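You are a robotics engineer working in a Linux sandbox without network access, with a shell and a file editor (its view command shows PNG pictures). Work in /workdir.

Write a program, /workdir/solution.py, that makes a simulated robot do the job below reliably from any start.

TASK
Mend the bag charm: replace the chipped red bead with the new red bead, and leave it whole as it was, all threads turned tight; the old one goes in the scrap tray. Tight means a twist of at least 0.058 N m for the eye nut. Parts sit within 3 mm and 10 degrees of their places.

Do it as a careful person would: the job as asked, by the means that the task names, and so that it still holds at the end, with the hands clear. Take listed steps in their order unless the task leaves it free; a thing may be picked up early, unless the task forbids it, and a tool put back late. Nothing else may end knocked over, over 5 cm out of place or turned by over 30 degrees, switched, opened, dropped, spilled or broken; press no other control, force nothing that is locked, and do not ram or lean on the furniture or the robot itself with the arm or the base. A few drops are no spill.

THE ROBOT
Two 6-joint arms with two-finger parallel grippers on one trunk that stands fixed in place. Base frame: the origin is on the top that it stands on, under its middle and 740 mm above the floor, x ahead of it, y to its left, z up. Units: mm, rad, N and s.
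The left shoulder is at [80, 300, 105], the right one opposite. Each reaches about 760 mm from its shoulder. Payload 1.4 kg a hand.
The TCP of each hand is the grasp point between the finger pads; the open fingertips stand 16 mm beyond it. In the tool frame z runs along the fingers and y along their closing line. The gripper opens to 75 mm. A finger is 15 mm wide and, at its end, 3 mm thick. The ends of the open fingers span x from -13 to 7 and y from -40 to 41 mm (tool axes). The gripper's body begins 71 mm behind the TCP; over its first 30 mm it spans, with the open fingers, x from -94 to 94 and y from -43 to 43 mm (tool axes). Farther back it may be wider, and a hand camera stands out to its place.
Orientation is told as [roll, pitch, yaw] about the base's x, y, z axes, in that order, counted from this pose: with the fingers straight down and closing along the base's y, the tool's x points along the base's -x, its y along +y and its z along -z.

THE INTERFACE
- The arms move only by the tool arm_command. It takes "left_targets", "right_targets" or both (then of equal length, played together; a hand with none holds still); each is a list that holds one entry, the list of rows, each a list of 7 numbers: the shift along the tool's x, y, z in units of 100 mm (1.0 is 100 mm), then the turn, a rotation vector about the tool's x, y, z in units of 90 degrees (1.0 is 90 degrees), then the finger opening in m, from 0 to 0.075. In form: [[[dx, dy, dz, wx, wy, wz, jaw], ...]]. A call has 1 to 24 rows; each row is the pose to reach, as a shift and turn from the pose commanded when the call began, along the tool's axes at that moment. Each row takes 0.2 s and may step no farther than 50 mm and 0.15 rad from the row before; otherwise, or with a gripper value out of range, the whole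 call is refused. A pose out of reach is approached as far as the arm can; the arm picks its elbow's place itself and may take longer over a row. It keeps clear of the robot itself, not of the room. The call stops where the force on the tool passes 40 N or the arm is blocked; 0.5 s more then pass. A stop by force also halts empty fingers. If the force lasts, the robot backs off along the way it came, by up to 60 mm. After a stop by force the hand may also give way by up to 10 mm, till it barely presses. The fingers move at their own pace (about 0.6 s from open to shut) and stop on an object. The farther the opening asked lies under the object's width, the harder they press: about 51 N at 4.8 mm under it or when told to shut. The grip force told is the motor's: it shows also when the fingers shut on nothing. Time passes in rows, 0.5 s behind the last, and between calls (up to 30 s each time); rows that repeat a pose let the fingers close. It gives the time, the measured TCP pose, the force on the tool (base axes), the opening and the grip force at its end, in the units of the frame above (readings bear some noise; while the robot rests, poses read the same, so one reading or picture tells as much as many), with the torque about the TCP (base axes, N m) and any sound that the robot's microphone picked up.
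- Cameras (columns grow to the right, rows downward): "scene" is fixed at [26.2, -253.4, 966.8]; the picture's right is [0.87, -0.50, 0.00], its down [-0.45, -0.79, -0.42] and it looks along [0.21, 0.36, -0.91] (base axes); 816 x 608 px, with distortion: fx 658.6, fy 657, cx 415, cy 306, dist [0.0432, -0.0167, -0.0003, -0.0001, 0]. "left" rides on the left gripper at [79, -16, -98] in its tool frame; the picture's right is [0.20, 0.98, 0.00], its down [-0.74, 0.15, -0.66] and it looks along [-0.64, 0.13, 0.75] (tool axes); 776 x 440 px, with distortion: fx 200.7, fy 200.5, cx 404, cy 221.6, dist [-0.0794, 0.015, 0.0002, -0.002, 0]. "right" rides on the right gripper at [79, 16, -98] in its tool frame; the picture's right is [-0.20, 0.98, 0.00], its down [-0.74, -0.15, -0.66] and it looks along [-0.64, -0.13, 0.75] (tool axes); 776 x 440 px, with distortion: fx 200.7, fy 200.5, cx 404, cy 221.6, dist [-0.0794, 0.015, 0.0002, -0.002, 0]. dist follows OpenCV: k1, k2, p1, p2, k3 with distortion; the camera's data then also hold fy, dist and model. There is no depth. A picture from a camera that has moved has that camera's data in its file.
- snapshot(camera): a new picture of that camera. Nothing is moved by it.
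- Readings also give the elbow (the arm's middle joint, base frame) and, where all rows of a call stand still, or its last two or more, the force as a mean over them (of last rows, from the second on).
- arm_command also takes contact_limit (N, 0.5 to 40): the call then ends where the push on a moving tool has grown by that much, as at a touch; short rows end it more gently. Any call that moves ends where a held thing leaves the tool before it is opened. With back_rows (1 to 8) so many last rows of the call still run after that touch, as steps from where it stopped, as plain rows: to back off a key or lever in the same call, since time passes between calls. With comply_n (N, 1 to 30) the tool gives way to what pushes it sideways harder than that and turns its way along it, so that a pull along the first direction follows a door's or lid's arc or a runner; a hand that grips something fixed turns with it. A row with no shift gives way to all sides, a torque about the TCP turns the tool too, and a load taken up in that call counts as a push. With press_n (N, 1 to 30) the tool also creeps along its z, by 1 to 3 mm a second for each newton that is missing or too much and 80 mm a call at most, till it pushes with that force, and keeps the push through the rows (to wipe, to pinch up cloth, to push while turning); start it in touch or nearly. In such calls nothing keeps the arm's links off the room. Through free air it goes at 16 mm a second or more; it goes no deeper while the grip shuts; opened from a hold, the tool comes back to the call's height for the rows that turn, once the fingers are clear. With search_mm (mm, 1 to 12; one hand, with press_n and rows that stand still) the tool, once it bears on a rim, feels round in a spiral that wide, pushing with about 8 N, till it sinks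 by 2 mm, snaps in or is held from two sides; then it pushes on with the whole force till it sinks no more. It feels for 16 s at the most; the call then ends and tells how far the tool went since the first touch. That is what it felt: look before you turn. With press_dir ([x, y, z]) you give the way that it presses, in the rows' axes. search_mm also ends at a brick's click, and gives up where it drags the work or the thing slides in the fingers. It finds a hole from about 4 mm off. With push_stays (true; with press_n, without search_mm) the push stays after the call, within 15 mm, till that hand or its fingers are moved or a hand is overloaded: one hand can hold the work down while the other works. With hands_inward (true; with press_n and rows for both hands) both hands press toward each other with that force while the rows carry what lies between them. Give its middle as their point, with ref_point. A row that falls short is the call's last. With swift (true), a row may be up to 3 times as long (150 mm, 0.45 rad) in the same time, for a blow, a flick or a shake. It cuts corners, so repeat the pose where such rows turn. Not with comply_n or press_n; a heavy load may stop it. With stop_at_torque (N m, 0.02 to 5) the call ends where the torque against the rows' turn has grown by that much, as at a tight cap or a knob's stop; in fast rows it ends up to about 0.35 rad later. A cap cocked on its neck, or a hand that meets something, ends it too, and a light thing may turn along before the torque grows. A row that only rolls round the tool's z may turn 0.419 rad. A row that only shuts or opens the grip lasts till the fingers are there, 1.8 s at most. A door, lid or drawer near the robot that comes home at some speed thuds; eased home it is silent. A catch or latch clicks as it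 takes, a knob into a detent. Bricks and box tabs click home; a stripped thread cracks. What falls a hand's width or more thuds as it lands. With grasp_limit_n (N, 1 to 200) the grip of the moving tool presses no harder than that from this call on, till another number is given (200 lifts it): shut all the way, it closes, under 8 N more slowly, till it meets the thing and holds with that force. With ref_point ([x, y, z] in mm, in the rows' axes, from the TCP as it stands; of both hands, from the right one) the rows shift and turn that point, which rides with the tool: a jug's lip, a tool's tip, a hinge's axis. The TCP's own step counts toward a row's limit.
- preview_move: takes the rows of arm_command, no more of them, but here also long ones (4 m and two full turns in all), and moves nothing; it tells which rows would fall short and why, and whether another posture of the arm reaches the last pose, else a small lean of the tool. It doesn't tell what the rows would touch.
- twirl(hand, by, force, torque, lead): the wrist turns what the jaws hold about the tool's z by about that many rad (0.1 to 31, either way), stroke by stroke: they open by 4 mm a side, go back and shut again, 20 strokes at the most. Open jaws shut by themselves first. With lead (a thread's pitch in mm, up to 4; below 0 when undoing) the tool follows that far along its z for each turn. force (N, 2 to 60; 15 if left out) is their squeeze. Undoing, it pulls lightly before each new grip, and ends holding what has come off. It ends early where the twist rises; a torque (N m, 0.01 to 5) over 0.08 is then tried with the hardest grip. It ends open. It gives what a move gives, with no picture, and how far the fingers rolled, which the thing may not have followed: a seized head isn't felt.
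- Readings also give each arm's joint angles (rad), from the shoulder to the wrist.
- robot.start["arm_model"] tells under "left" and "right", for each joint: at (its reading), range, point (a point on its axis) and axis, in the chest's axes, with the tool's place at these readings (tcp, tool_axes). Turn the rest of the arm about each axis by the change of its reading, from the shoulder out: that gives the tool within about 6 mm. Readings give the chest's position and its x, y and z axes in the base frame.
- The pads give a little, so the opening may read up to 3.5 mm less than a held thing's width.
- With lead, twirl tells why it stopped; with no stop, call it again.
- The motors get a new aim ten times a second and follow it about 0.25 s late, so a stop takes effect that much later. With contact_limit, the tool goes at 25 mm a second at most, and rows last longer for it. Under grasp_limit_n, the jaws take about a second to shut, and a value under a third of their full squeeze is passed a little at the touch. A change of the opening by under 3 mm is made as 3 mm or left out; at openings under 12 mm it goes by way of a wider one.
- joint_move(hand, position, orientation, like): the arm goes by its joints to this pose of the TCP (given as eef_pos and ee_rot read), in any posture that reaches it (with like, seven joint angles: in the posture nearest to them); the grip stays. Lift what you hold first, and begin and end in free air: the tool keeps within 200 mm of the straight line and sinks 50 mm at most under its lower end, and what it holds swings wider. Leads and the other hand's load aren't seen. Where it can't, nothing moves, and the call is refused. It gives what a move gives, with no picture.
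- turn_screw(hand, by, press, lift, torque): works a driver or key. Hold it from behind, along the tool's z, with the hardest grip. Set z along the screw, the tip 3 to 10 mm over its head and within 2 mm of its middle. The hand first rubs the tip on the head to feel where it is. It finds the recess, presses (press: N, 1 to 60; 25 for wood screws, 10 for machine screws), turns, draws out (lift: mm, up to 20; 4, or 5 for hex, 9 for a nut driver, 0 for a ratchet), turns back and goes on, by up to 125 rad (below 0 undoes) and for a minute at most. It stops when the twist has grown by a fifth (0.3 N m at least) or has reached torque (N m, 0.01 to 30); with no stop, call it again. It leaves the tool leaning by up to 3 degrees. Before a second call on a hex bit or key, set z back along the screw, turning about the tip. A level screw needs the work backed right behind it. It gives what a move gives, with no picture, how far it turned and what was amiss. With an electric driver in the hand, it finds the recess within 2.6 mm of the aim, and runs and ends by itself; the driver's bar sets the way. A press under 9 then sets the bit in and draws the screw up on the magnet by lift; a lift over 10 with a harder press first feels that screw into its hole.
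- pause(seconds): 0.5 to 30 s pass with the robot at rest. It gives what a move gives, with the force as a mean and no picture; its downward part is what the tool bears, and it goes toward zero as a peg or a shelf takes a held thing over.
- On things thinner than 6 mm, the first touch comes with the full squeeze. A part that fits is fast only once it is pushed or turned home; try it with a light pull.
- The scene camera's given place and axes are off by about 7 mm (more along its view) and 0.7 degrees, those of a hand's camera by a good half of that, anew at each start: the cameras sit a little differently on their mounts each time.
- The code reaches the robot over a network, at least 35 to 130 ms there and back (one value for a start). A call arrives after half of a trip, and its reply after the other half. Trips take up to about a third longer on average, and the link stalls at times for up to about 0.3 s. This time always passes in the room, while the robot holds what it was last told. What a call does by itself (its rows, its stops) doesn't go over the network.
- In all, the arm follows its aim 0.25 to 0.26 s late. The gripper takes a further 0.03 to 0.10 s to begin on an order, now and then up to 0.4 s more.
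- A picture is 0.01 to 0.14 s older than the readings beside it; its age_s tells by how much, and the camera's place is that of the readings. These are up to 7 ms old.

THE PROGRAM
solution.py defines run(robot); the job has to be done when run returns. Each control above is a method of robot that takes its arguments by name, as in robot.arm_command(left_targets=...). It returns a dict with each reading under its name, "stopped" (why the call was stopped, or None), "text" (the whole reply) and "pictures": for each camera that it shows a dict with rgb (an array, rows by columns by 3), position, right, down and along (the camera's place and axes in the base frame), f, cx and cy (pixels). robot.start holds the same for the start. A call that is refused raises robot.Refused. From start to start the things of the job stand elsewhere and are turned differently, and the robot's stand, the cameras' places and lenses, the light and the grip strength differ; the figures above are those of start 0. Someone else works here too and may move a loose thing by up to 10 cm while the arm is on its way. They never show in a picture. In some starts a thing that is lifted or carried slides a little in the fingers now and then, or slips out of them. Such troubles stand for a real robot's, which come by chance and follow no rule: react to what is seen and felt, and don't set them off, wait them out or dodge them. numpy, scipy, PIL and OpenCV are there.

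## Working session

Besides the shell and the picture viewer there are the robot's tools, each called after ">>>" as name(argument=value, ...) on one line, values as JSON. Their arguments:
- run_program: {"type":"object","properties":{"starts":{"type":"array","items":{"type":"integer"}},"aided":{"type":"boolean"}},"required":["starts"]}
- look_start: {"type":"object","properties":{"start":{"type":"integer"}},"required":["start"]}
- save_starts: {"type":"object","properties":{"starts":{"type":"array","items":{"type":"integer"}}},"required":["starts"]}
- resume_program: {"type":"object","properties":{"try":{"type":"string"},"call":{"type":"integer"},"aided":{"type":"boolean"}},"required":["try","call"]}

Start 0 reads:
t: 0.0
left_eef_pos: [397.8, 296.8, 123.7]
left_ee_rot: [-0.003, 0.01, 0.0]
left_ft_force: [0.4, -0.5, -0.5]
left_torque: [-0.02, 0.02, -0.03]
left_gripper_width: 75.1
left_gripper_force: 0.0
left_joint angles: [0.007, 0.442, 0.0, 1.29, 1.421, 1.567, 0.007]
left_elbow: [192.9, 298.9, 344.2]
right_eef_pos: [397.3, -296.4, 127.8]
right_ee_rot: [0.003, 0.019, -0.002]
right_ft_force: [0.6, -0.5, 0.8]
right_torque: [0.0, -0.01, -0.04]
right_gripper_width: 75.1
right_gripper_force: 0.1
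right_joint angles: [0.007, 0.45, 0.0, 1.264, 1.447, 1.567, 0.009]
right_elbow: [195.0, -299.0, 343.0]
chest position: [-0.1, -0.1, 105.0]
chest axes: [[1.0, 0.0, 0.0], [0.0, 1.0, 0.0], [0.0, 0.0, 1.0]]
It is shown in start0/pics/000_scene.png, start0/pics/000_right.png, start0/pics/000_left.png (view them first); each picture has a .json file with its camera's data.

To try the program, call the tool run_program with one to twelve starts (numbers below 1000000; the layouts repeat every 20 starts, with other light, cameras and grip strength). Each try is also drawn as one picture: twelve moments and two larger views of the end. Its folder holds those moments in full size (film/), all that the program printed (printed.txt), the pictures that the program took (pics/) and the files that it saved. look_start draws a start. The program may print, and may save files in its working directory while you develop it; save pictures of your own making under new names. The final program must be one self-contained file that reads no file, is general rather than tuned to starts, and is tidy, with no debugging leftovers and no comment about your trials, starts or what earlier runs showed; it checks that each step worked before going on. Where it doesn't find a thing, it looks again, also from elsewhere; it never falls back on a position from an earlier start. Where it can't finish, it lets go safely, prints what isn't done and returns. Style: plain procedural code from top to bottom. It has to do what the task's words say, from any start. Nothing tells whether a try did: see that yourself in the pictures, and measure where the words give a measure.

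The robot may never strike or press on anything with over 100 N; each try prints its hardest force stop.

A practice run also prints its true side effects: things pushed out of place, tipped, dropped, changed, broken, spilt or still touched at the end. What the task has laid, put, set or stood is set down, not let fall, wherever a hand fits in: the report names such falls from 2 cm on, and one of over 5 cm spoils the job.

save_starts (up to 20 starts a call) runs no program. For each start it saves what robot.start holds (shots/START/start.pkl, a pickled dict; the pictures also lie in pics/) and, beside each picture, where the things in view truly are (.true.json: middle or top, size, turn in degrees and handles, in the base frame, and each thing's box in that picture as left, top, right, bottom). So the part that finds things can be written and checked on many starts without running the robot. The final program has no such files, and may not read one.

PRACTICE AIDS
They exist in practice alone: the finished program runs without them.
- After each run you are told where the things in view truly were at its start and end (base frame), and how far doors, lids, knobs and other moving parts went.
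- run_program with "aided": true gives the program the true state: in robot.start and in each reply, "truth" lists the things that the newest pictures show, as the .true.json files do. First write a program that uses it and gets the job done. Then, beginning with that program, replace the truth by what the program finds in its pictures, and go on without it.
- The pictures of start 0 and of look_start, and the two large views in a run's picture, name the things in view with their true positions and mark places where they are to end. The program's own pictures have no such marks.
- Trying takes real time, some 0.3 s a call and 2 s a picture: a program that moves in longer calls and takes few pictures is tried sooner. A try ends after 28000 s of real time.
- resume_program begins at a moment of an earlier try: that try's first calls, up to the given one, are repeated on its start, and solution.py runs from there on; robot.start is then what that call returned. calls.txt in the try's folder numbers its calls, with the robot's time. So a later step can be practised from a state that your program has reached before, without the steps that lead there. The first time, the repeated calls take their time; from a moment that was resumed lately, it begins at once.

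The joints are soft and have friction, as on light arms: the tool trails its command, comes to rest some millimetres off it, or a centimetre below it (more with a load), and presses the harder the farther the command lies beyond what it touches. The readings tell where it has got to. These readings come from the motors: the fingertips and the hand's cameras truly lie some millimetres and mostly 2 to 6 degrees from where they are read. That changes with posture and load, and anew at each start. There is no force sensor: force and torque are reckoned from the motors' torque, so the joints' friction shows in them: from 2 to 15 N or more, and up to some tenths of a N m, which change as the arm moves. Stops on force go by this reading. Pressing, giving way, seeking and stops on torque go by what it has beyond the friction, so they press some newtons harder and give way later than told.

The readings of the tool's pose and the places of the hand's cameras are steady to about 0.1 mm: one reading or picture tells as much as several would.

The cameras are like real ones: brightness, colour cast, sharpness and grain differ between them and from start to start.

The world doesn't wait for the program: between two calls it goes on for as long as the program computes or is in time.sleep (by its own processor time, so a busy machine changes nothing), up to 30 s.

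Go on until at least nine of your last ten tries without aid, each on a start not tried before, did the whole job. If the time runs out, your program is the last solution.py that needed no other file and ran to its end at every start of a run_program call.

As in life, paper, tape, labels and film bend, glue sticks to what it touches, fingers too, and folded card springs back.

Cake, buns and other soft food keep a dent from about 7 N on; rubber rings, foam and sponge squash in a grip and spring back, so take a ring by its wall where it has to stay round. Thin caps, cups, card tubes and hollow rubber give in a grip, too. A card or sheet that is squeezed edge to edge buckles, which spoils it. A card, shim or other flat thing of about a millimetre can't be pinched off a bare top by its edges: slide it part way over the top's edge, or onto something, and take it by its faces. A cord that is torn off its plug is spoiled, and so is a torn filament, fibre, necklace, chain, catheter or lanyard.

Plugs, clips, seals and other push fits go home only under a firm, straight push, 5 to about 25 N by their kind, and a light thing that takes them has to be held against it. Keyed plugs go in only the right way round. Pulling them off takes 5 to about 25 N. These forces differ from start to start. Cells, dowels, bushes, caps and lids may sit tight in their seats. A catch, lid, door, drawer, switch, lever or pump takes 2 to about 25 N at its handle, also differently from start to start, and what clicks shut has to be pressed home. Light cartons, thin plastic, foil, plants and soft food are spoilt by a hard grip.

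```bash
cd /workdir; ls -laR . | head -50; cat start0/pics/*.json; nproc; python3 -c "import cv2, scipy, numpy; print(cv2.__version__, scipy.__version__, numpy.__version__)"
```

```text
.:
total 16
drwxr-xr-x  4 agent agent 4096 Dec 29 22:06 .
drwxr-xr-x 22 root  root  4096 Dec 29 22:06 ..
drwxr-xr-x  2 agent agent 4096 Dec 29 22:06 pics
drwxr-xr-x  3 agent agent 4096 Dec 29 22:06 start0

./pics:
total 8
drwxr-xr-x 2 agent agent 4096 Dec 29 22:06 .
drwxr-xr-x 4 agent agent 4096 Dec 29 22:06 ..

./start0:
total 12
drwxr-xr-x 3 agent agent 4096 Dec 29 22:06 .
drwxr-xr-x 4 agent agent 4096 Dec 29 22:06 ..
drwxr-xr-x 2 agent agent 4096 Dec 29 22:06 pics

./start0/pics:
total 1556
drwxr-xr-x 2 agent agent   4096 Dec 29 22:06 .
drwxr-xr-x 3 agent agent   4096 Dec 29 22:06 ..
-rw-r--r-- 1 agent agent    273 Jan  1  1970 000_left.json
-rw-r--r-- 1 agent agent 398161 Jan  1  1970 000_left.png
-rw-r--r-- 1 agent agent    275 Jan  1  1970 000_right.json
-rw-r--r-- 1 agent agent 408162 Jan  1  1970 000_right.png
-rw-r--r-- 1 agent agent    275 Jan  1  1970 000_scene.json
-rw-r--r-- 1 agent agent 757834 Jan  1  1970 000_scene.png
{"position": [319.4, 279.5, 223.1], "right": [-0.2026, 0.9793, -0.0018], "down": [0.7442, 0.1551, 0.6496], "along": [0.6365, 0.1302, -0.7602], "f": 200.7, "cx": 404.0, "cy": 221.6, "fy": 200.5, "dist": [-0.0794, 0.015, 0.0002, -0.002, 0], "model": "radial", "age_s": 0.103}{"position": [321.4, -279.1, 228.2], "right": [0.2046, 0.9789, -0.0001], "down": [0.7493, -0.1566, 0.6436], "along": [0.6299, -0.1317, -0.7654], "f": 200.7, "cx": 404.0, "cy": 221.6, "fy": 200.5, "dist": [-0.0794, 0.015, 0.0002, -0.002, 0], "model": "radial", "age_s": 0.088}{"position": [26.2, -253.4, 966.8], "right": [0.8659, -0.5003, 0.0], "down": [-0.4549, -0.7873, -0.4162], "along": [0.2082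, 0.3604, -0.9093], "f": 658.6, "cx": 415.0, "cy": 306.0, "fy": 657.0, "dist": [0.0432, -0.0167, -0.0003, -0.0001, 0], "model": "radial", "age_s": 0.093}2
4.12.0 1.16.1 2.3.5
```

View /workdir/start0/pics/000_scene.png

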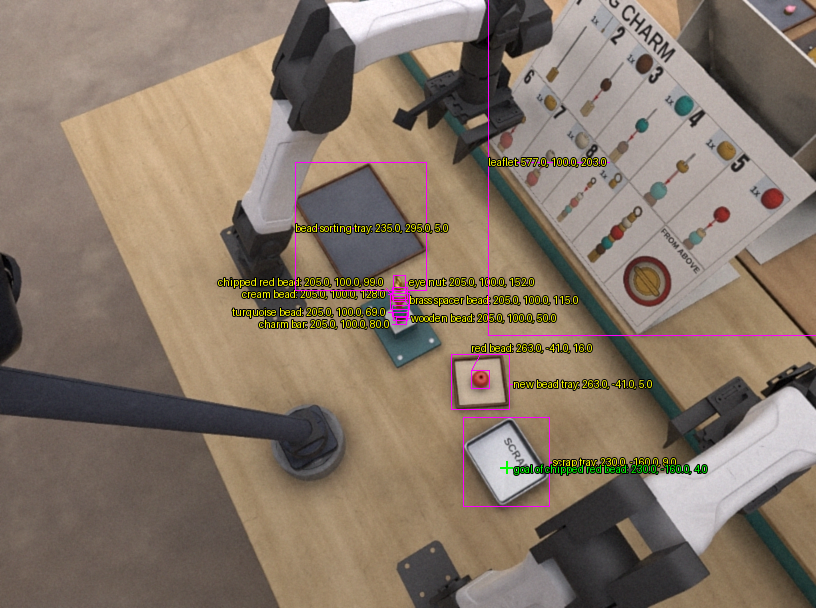

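View /workdir/start0/pics/000_right.png

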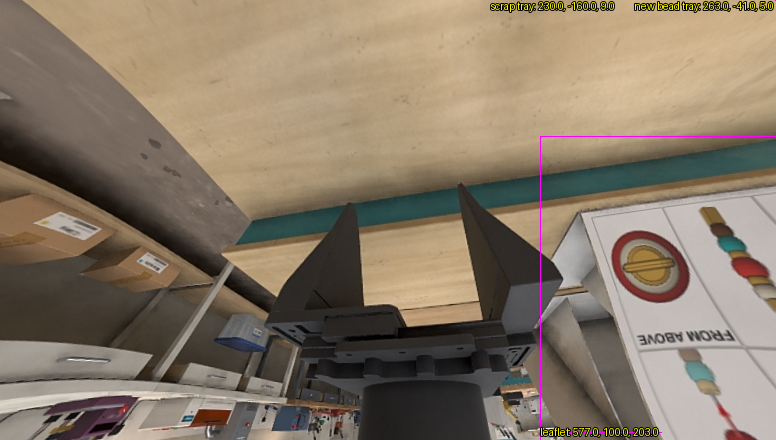

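View /workdir/start0/pics/000_left.png

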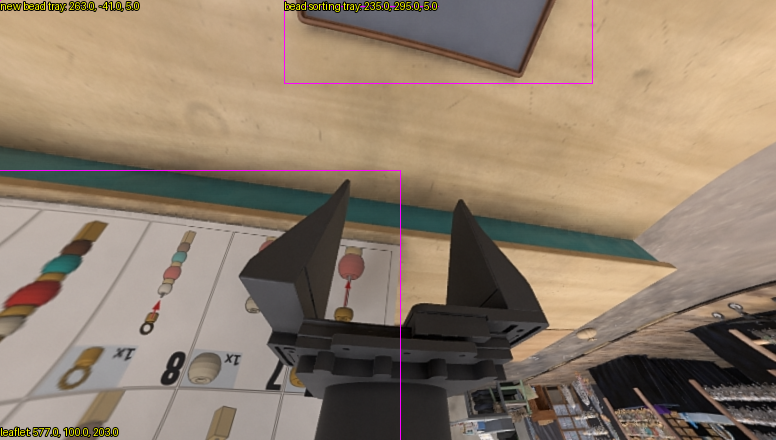

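>>> save_starts(starts=[0,1,2,3,4,5,6,7,8,9,10,11,12,13,14,15,16,17,18,19])

```text
shots/0: start.pkl, pics/000_scene.true.json, pics/000_right.true.json, pics/000_left.true.json
shots/1: start.pkl, pics/000_scene.true.json, pics/000_right.true.json, pics/000_left.true.json
shots/2: start.pkl, pics/000_scene.true.json, pics/000_right.true.json, pics/000_left.true.json
shots/3: start.pkl, pics/000_scene.true.json, pics/000_right.true.json, pics/000_left.true.json
shots/4: start.pkl, pics/000_scene.true.json, pics/000_right.true.json, pics/000_left.true.json
shots/5: start.pkl, pics/000_scene.true.json, pics/000_right.true.json, pics/000_left.true.json
shots/6: start.pkl, pics/000_scene.true.json, pics/000_right.true.json, pics/000_left.true.json
shots/7: start.pkl, pics/000_scene.true.json, pics/000_right.true.json, pics/000_left.true.json
shots/8: start.pkl, pics/000_scene.true.json, pics/000_right.true.json, pics/000_left.true.json
shots/9: start.pkl, pics/000_scene.true.json, pics/000_right.true.json, pics/000_left.true.json
shots/10: start.pkl, pics/000_scene.true.json, pics/000_right.true.json, pics/000_left.true.json
shots/11: start.pkl, pics/000_scene.true.json, pics/000_right.true.json, pics/000_left.true.json
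shots/12: start.pkl, pics/000_scene.true.json, pics/000_right.true.json, pics/000_left.true.json
shots/13: start.pkl, pics/000_scene.true.json, pics/000_right.true.json, pics/000_left.true.json
shots/14: start.pkl, pics/000_scene.true.json, pics/000_right.true.json, pics/000_left.true.json
shots/15: start.pkl, pics/000_scene.true.json, pics/000_right.true.json, pics/000_left.true.json
shots/16: start.pkl, pics/000_scene.true.json, pics/000_right.true.json, pics/000_left.true.json
shots/17: start.pkl, pics/000_scene.true.json, pics/000_right.true.json, pics/000_left.true.json
shots/18: start.pkl, pics/000_scene.true.json, pics/000_right.true.json, pics/000_left.true.json
shots/19: start.pkl, pics/000_scene.true.json, pics/000_right.true.json, pics/000_left.true.json
```

```bash
cd /workdir; ls shots/0 shots/0/pics; cat shots/0/pics/000_scene.true.json; echo; python3 -c "
import pickle
d=pickle.load(open('shots/0/start.pkl','rb'))
for k,v in d.items():
    if k=='pictures':
        for c,p in v.items(): print(c,{kk:(vv if kk!='rgb' else vv.shape) for kk,vv in p.items()})
    else: print(k,repr(v))
"
```

```text
shots/0:
pics
start.pkl

shots/0/pics:
000_left.json
000_left.png
000_left.true.json
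000_right.json
000_right.png
000_right.true.json
000_scene.json
000_scene.png
000_scene.true.json
{"time_s": 0.0, "things": [{"name": "wooden bead", "centre": [205.0, 100.0, 50.0], "size": [21.0, 21.0, 18.0], "yaw": -90.0, "tilt": 0, "foot_top_z": [41.0, 59.0], "box": [393, 312, 407, 320]}, {"name": "turquoise bead", "centre": [205.0, 100.0, 69.0], "size": [24.0, 24.0, 20.0], "yaw": -90.0, "tilt": 0, "foot_top_z": [59.0, 79.0], "box": [392, 305, 408, 316]}, {"name": "red bead", "centre": [263.0, -41.0, 16.0], "size": [27.0, 27.0, 23.0], "yaw": -116.0, "tilt": 0, "foot_top_z": [4.0, 27.0], "box": [471, 370, 489, 388]}, {"name": "brass spacer bead", "centre": [205.0, 100.0, 115.0], "size": [18.0, 18.0, 9.0], "yaw": -90.0, "tilt": 0, "foot_top_z": [111.0, 120.0], "box": [393, 296, 405, 301]}, {"name": "cream bead", "centre": [205.0, 100.0, 128.0], "size": [21.0, 21.0, 16.0], "yaw": -90.0, "tilt": 0, "foot_top_z": [120.0, 136.0], "box": [392, 287, 407, 299]}, {"name": "eye nut", "centre": [205.0, 100.0, 152.0], "size": [21.0, 15.0, 32.0], "yaw": -90.0, "tilt": 0, "foot_top_z": [136.0, 168.0], "box": [393, 275, 405, 293]}, {"name": "chipped red bead", "centre": [205.0, 100.0, 99.0], "size": [27.0, 27.0, 23.0], "yaw": -90.0, "tilt": 0, "foot_top_z": [88.0, 111.0], "box": [390, 293, 409, 309]}, {"name": "charm scrap", "top": [230.0, -160.0, 4.0], "size": [94.0, 79.0], "yaw": -90.0}, {"name": "bead sorting tray", "centre": [235.0, 295.0, 5.0], "size": [200.0, 150.0, 9.0], "yaw": -90.0, "tilt": 0, "foot_top_z": [0.0, 9.0], "box": [295, 162, 426, 290]}, {"name": "scrap tray", "centre": [230.0, -160.0, 9.0], "size": [100.0, 85.0, 18.0], "yaw": -90.0, "tilt": 0, "foot_top_z": [0.0, 18.0], "box": [463, 417, 549, 506]}, {"name": "leaflet", "centre": [577.0, 100.0, 203.0], "size": [420.0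, 193.0, 265.0], "yaw": -90.0, "tilt": 0, "foot_top_z": [70.0, 335.0], "box": [488, -6, 823, 335]}, {"name": "charm bar", "centre": [205.0, 100.0, 80.0], "size": [14.0, 14.0, 127.0], "yaw": -90.0, "tilt": 0, "foot_top_z": [17.0, 144.0], "box": [396, 317, 406, 324]}, {"name": "new bead tray", "centre": [263.0, -41.0, 5.0], "size": [80.0, 80.0, 9.0], "yaw": -116.0, "tilt": 0, "foot_top_z": [0.0, 9.0], "box": [451, 354, 509, 409]}]}
stopped None
text 't: 0.0\nleft_eef_pos: [397.8, 296.8, 123.7]\nleft_ee_rot: [-0.003, 0.01, 0.0]\nleft_ft_force: [0.4, -0.5, -0.5]\nleft_torque: [-0.02, 0.02, -0.03]\nleft_gripper_width: 75.1\nleft_gripper_force: 0.0\nleft_joint angles: [0.007, 0.442, 0.0, 1.29, 1.421, 1.567, 0.007]\nleft_elbow: [192.9, 298.9, 344.2]\nright_eef_pos: [397.3, -296.4, 127.8]\nright_ee_rot: [0.003, 0.019, -0.002]\nright_ft_force: [0.6, -0.5, 0.8]\nright_torque: [0.0, -0.01, -0.04]\nright_gripper_width: 75.1\nright_gripper_force: 0.1\nright_joint angles: [0.007, 0.45, 0.0, 1.264, 1.447, 1.567, 0.009]\nright_elbow: [195.0, -299.0, 343.0]\nchest position: [-0.1, -0.1, 105.0]\nchest axes: [[1.0, 0.0, 0.0], [0.0, 1.0, 0.0], [0.0, 0.0, 1.0]]'
t 0.0
left_eef_pos [397.8, 296.8, 123.7]
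left_ee_rot [-0.003, 0.01, 0.0]
left_ft_force [0.4, -0.5, -0.5]
left_torque [-0.02, 0.02, -0.03]
left_gripper_width 75.1
left_gripper_force 0.0
left_joint angles [0.007, 0.442, 0.0, 1.29, 1.421, 1.567, 0.007]
left_elbow [192.9, 298.9, 344.2]
right_eef_pos [397.3, -296.4, 127.8]
right_ee_rot [0.003, 0.019, -0.002]
right_ft_force [0.6, -0.5, 0.8]
right_torque [0.0, -0.01, -0.04]
right_gripper_width 75.1
right_gripper_force 0.1
right_joint angles [0.007, 0.45, 0.0, 1.264, 1.447, 1.567, 0.009]
right_elbow [195.0, -299.0, 343.0]
chest position [-0.1, -0.1, 105.0]
chest axes [[1.0, 0.0, 0.0], [0.0, 1.0, 0.0], [0.0, 0.0, 1.0]]
scene {'position': array([  26.2, -253.4,  966.8]), 'right': array([ 0.8659, -0.5003,  0.    ]), 'down': array([-0.4549, -0.7873, -0.4162]), 'along': array([ 0.2082,  0.3604, -0.9093]), 'f': 658.6, 'cx': 415.0, 'cy': 306.0, 'fy': 657.0, 'dist': array([ 0.0432, -0.0167, -0.0003, -0.0001,  0.    ]), 'model': 'radial', 'age_s': 0.093, 'rgb': (608, 816, 3)}
right {'position': array([ 321.4, -279.1,  228.2]), 'right': array([ 2.046e-01,  9.789e-01, -1.000e-04]), 'down': array([ 0.7493, -0.1566,  0.6436]), 'along': array([ 0.6299, -0.1317, -0.7654]), 'f': 200.7, 'cx': 404.0, 'cy': 221.6, 'fy': 200.5, 'dist': array([-0.0794,  0.015 ,  0.0002, -0.002 ,  0.    ]), 'model': 'radial', 'age_s': 0.088, 'rgb': (440, 776, 3)}
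left {'position': array([319.4, 279.5, 223.1]), 'right': array([-0.2026,  0.9793, -0.0018]), 'down': array([0.7442, 0.1551, 0.6496]), 'along': array([ 0.6365,  0.1302, -0.7602]), 'f': 200.7, 'cx': 404.0, 'cy': 221.6, 'fy': 200.5, 'dist': array([-0.0794,  0.015 ,  0.0002, -0.002 ,  0.    ]), 'model': 'radial', 'age_s': 0.103, 'rgb': (440, 776, 3)}
arm_model {'left': {'at': [0.00716, 0.44227, 0.00017, 1.28962, 1.4207, 1.56748, 0.00785], 'range': [[-2.58309, 3.01942], [-1.53589, 2.05949], [0.0, 0.0], [0.03491, 3.05433], [-1.53589, 1.53589], [0.03491, 3.10669], [-2.05949, 2.05949]], 'point': [[60.0, 300.0, -40.9], [80.0, 299.8, 0.0], [80.0, 299.8, 0.0], [193.0, 299.0, 238.6], [444.4, 297.2, 258.6], [483.1, 297.0, 184.2], [443.2, 297.1, 149.3]], 'axis': [[0.0, 0.0, -1.0], [0.0072, 1.0, 0.0], [0.0, 0.0, 0.0], [0.0072, 1.0, 0.0], [0.0072, 1.0, 0.0], [0.9999, -0.0072, -0.011], [0.011, 0.0033, 0.9999]], 'slides': [False, False, False, False, False, False, False], 'tcp': [397.8, 296.7, 18.8], 'tool_axes': [[-0.9999, -0.0006, 0.011], [-0.0006, 1.0, -0.0033], [-0.011, -0.0033, -0.9999]]}, 'right': {'at': [0.00768, 0.45064, 0.0, 1.26292, 1.44705, 1.56713, 0.00873], 'range': [[-2.58309, 3.01942], [-1.53589, 2.05949], [0.0, 0.0], [0.03491, 3.05433], [-1.53589, 1.53589], [0.03491, 3.10669], [-2.05949, 2.05949]], 'point': [[60.0, -300.0, -40.9], [80.0, -299.8, 0.0], [80.0, -299.8, 0.0], [195.0, -298.9, 237.7], [446.0, -297.0, 262.2], [484.1, -296.7, 187.5], [443.9, -296.9, 153.0]], 'axis': [[0.0, 0.0, 1.0], [-0.0077, 1.0, 0.0], [0.0, 0.0, 0.0], [-0.0077, 1.0, 0.0], [-0.0077, 1.0, 0.0], [-0.9998, -0.0077, 0.0189], [-0.019, 0.0035, -0.9998]], 'slides': [False, False, False, False, False, False, False], 'tcp': [397.5, -296.4, 22.8], 'tool_axes': [[-0.9998, 0.001, 0.019], [0.0011, 1.0, 0.0035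], [-0.019, 0.0035, -0.9998]]}}
```

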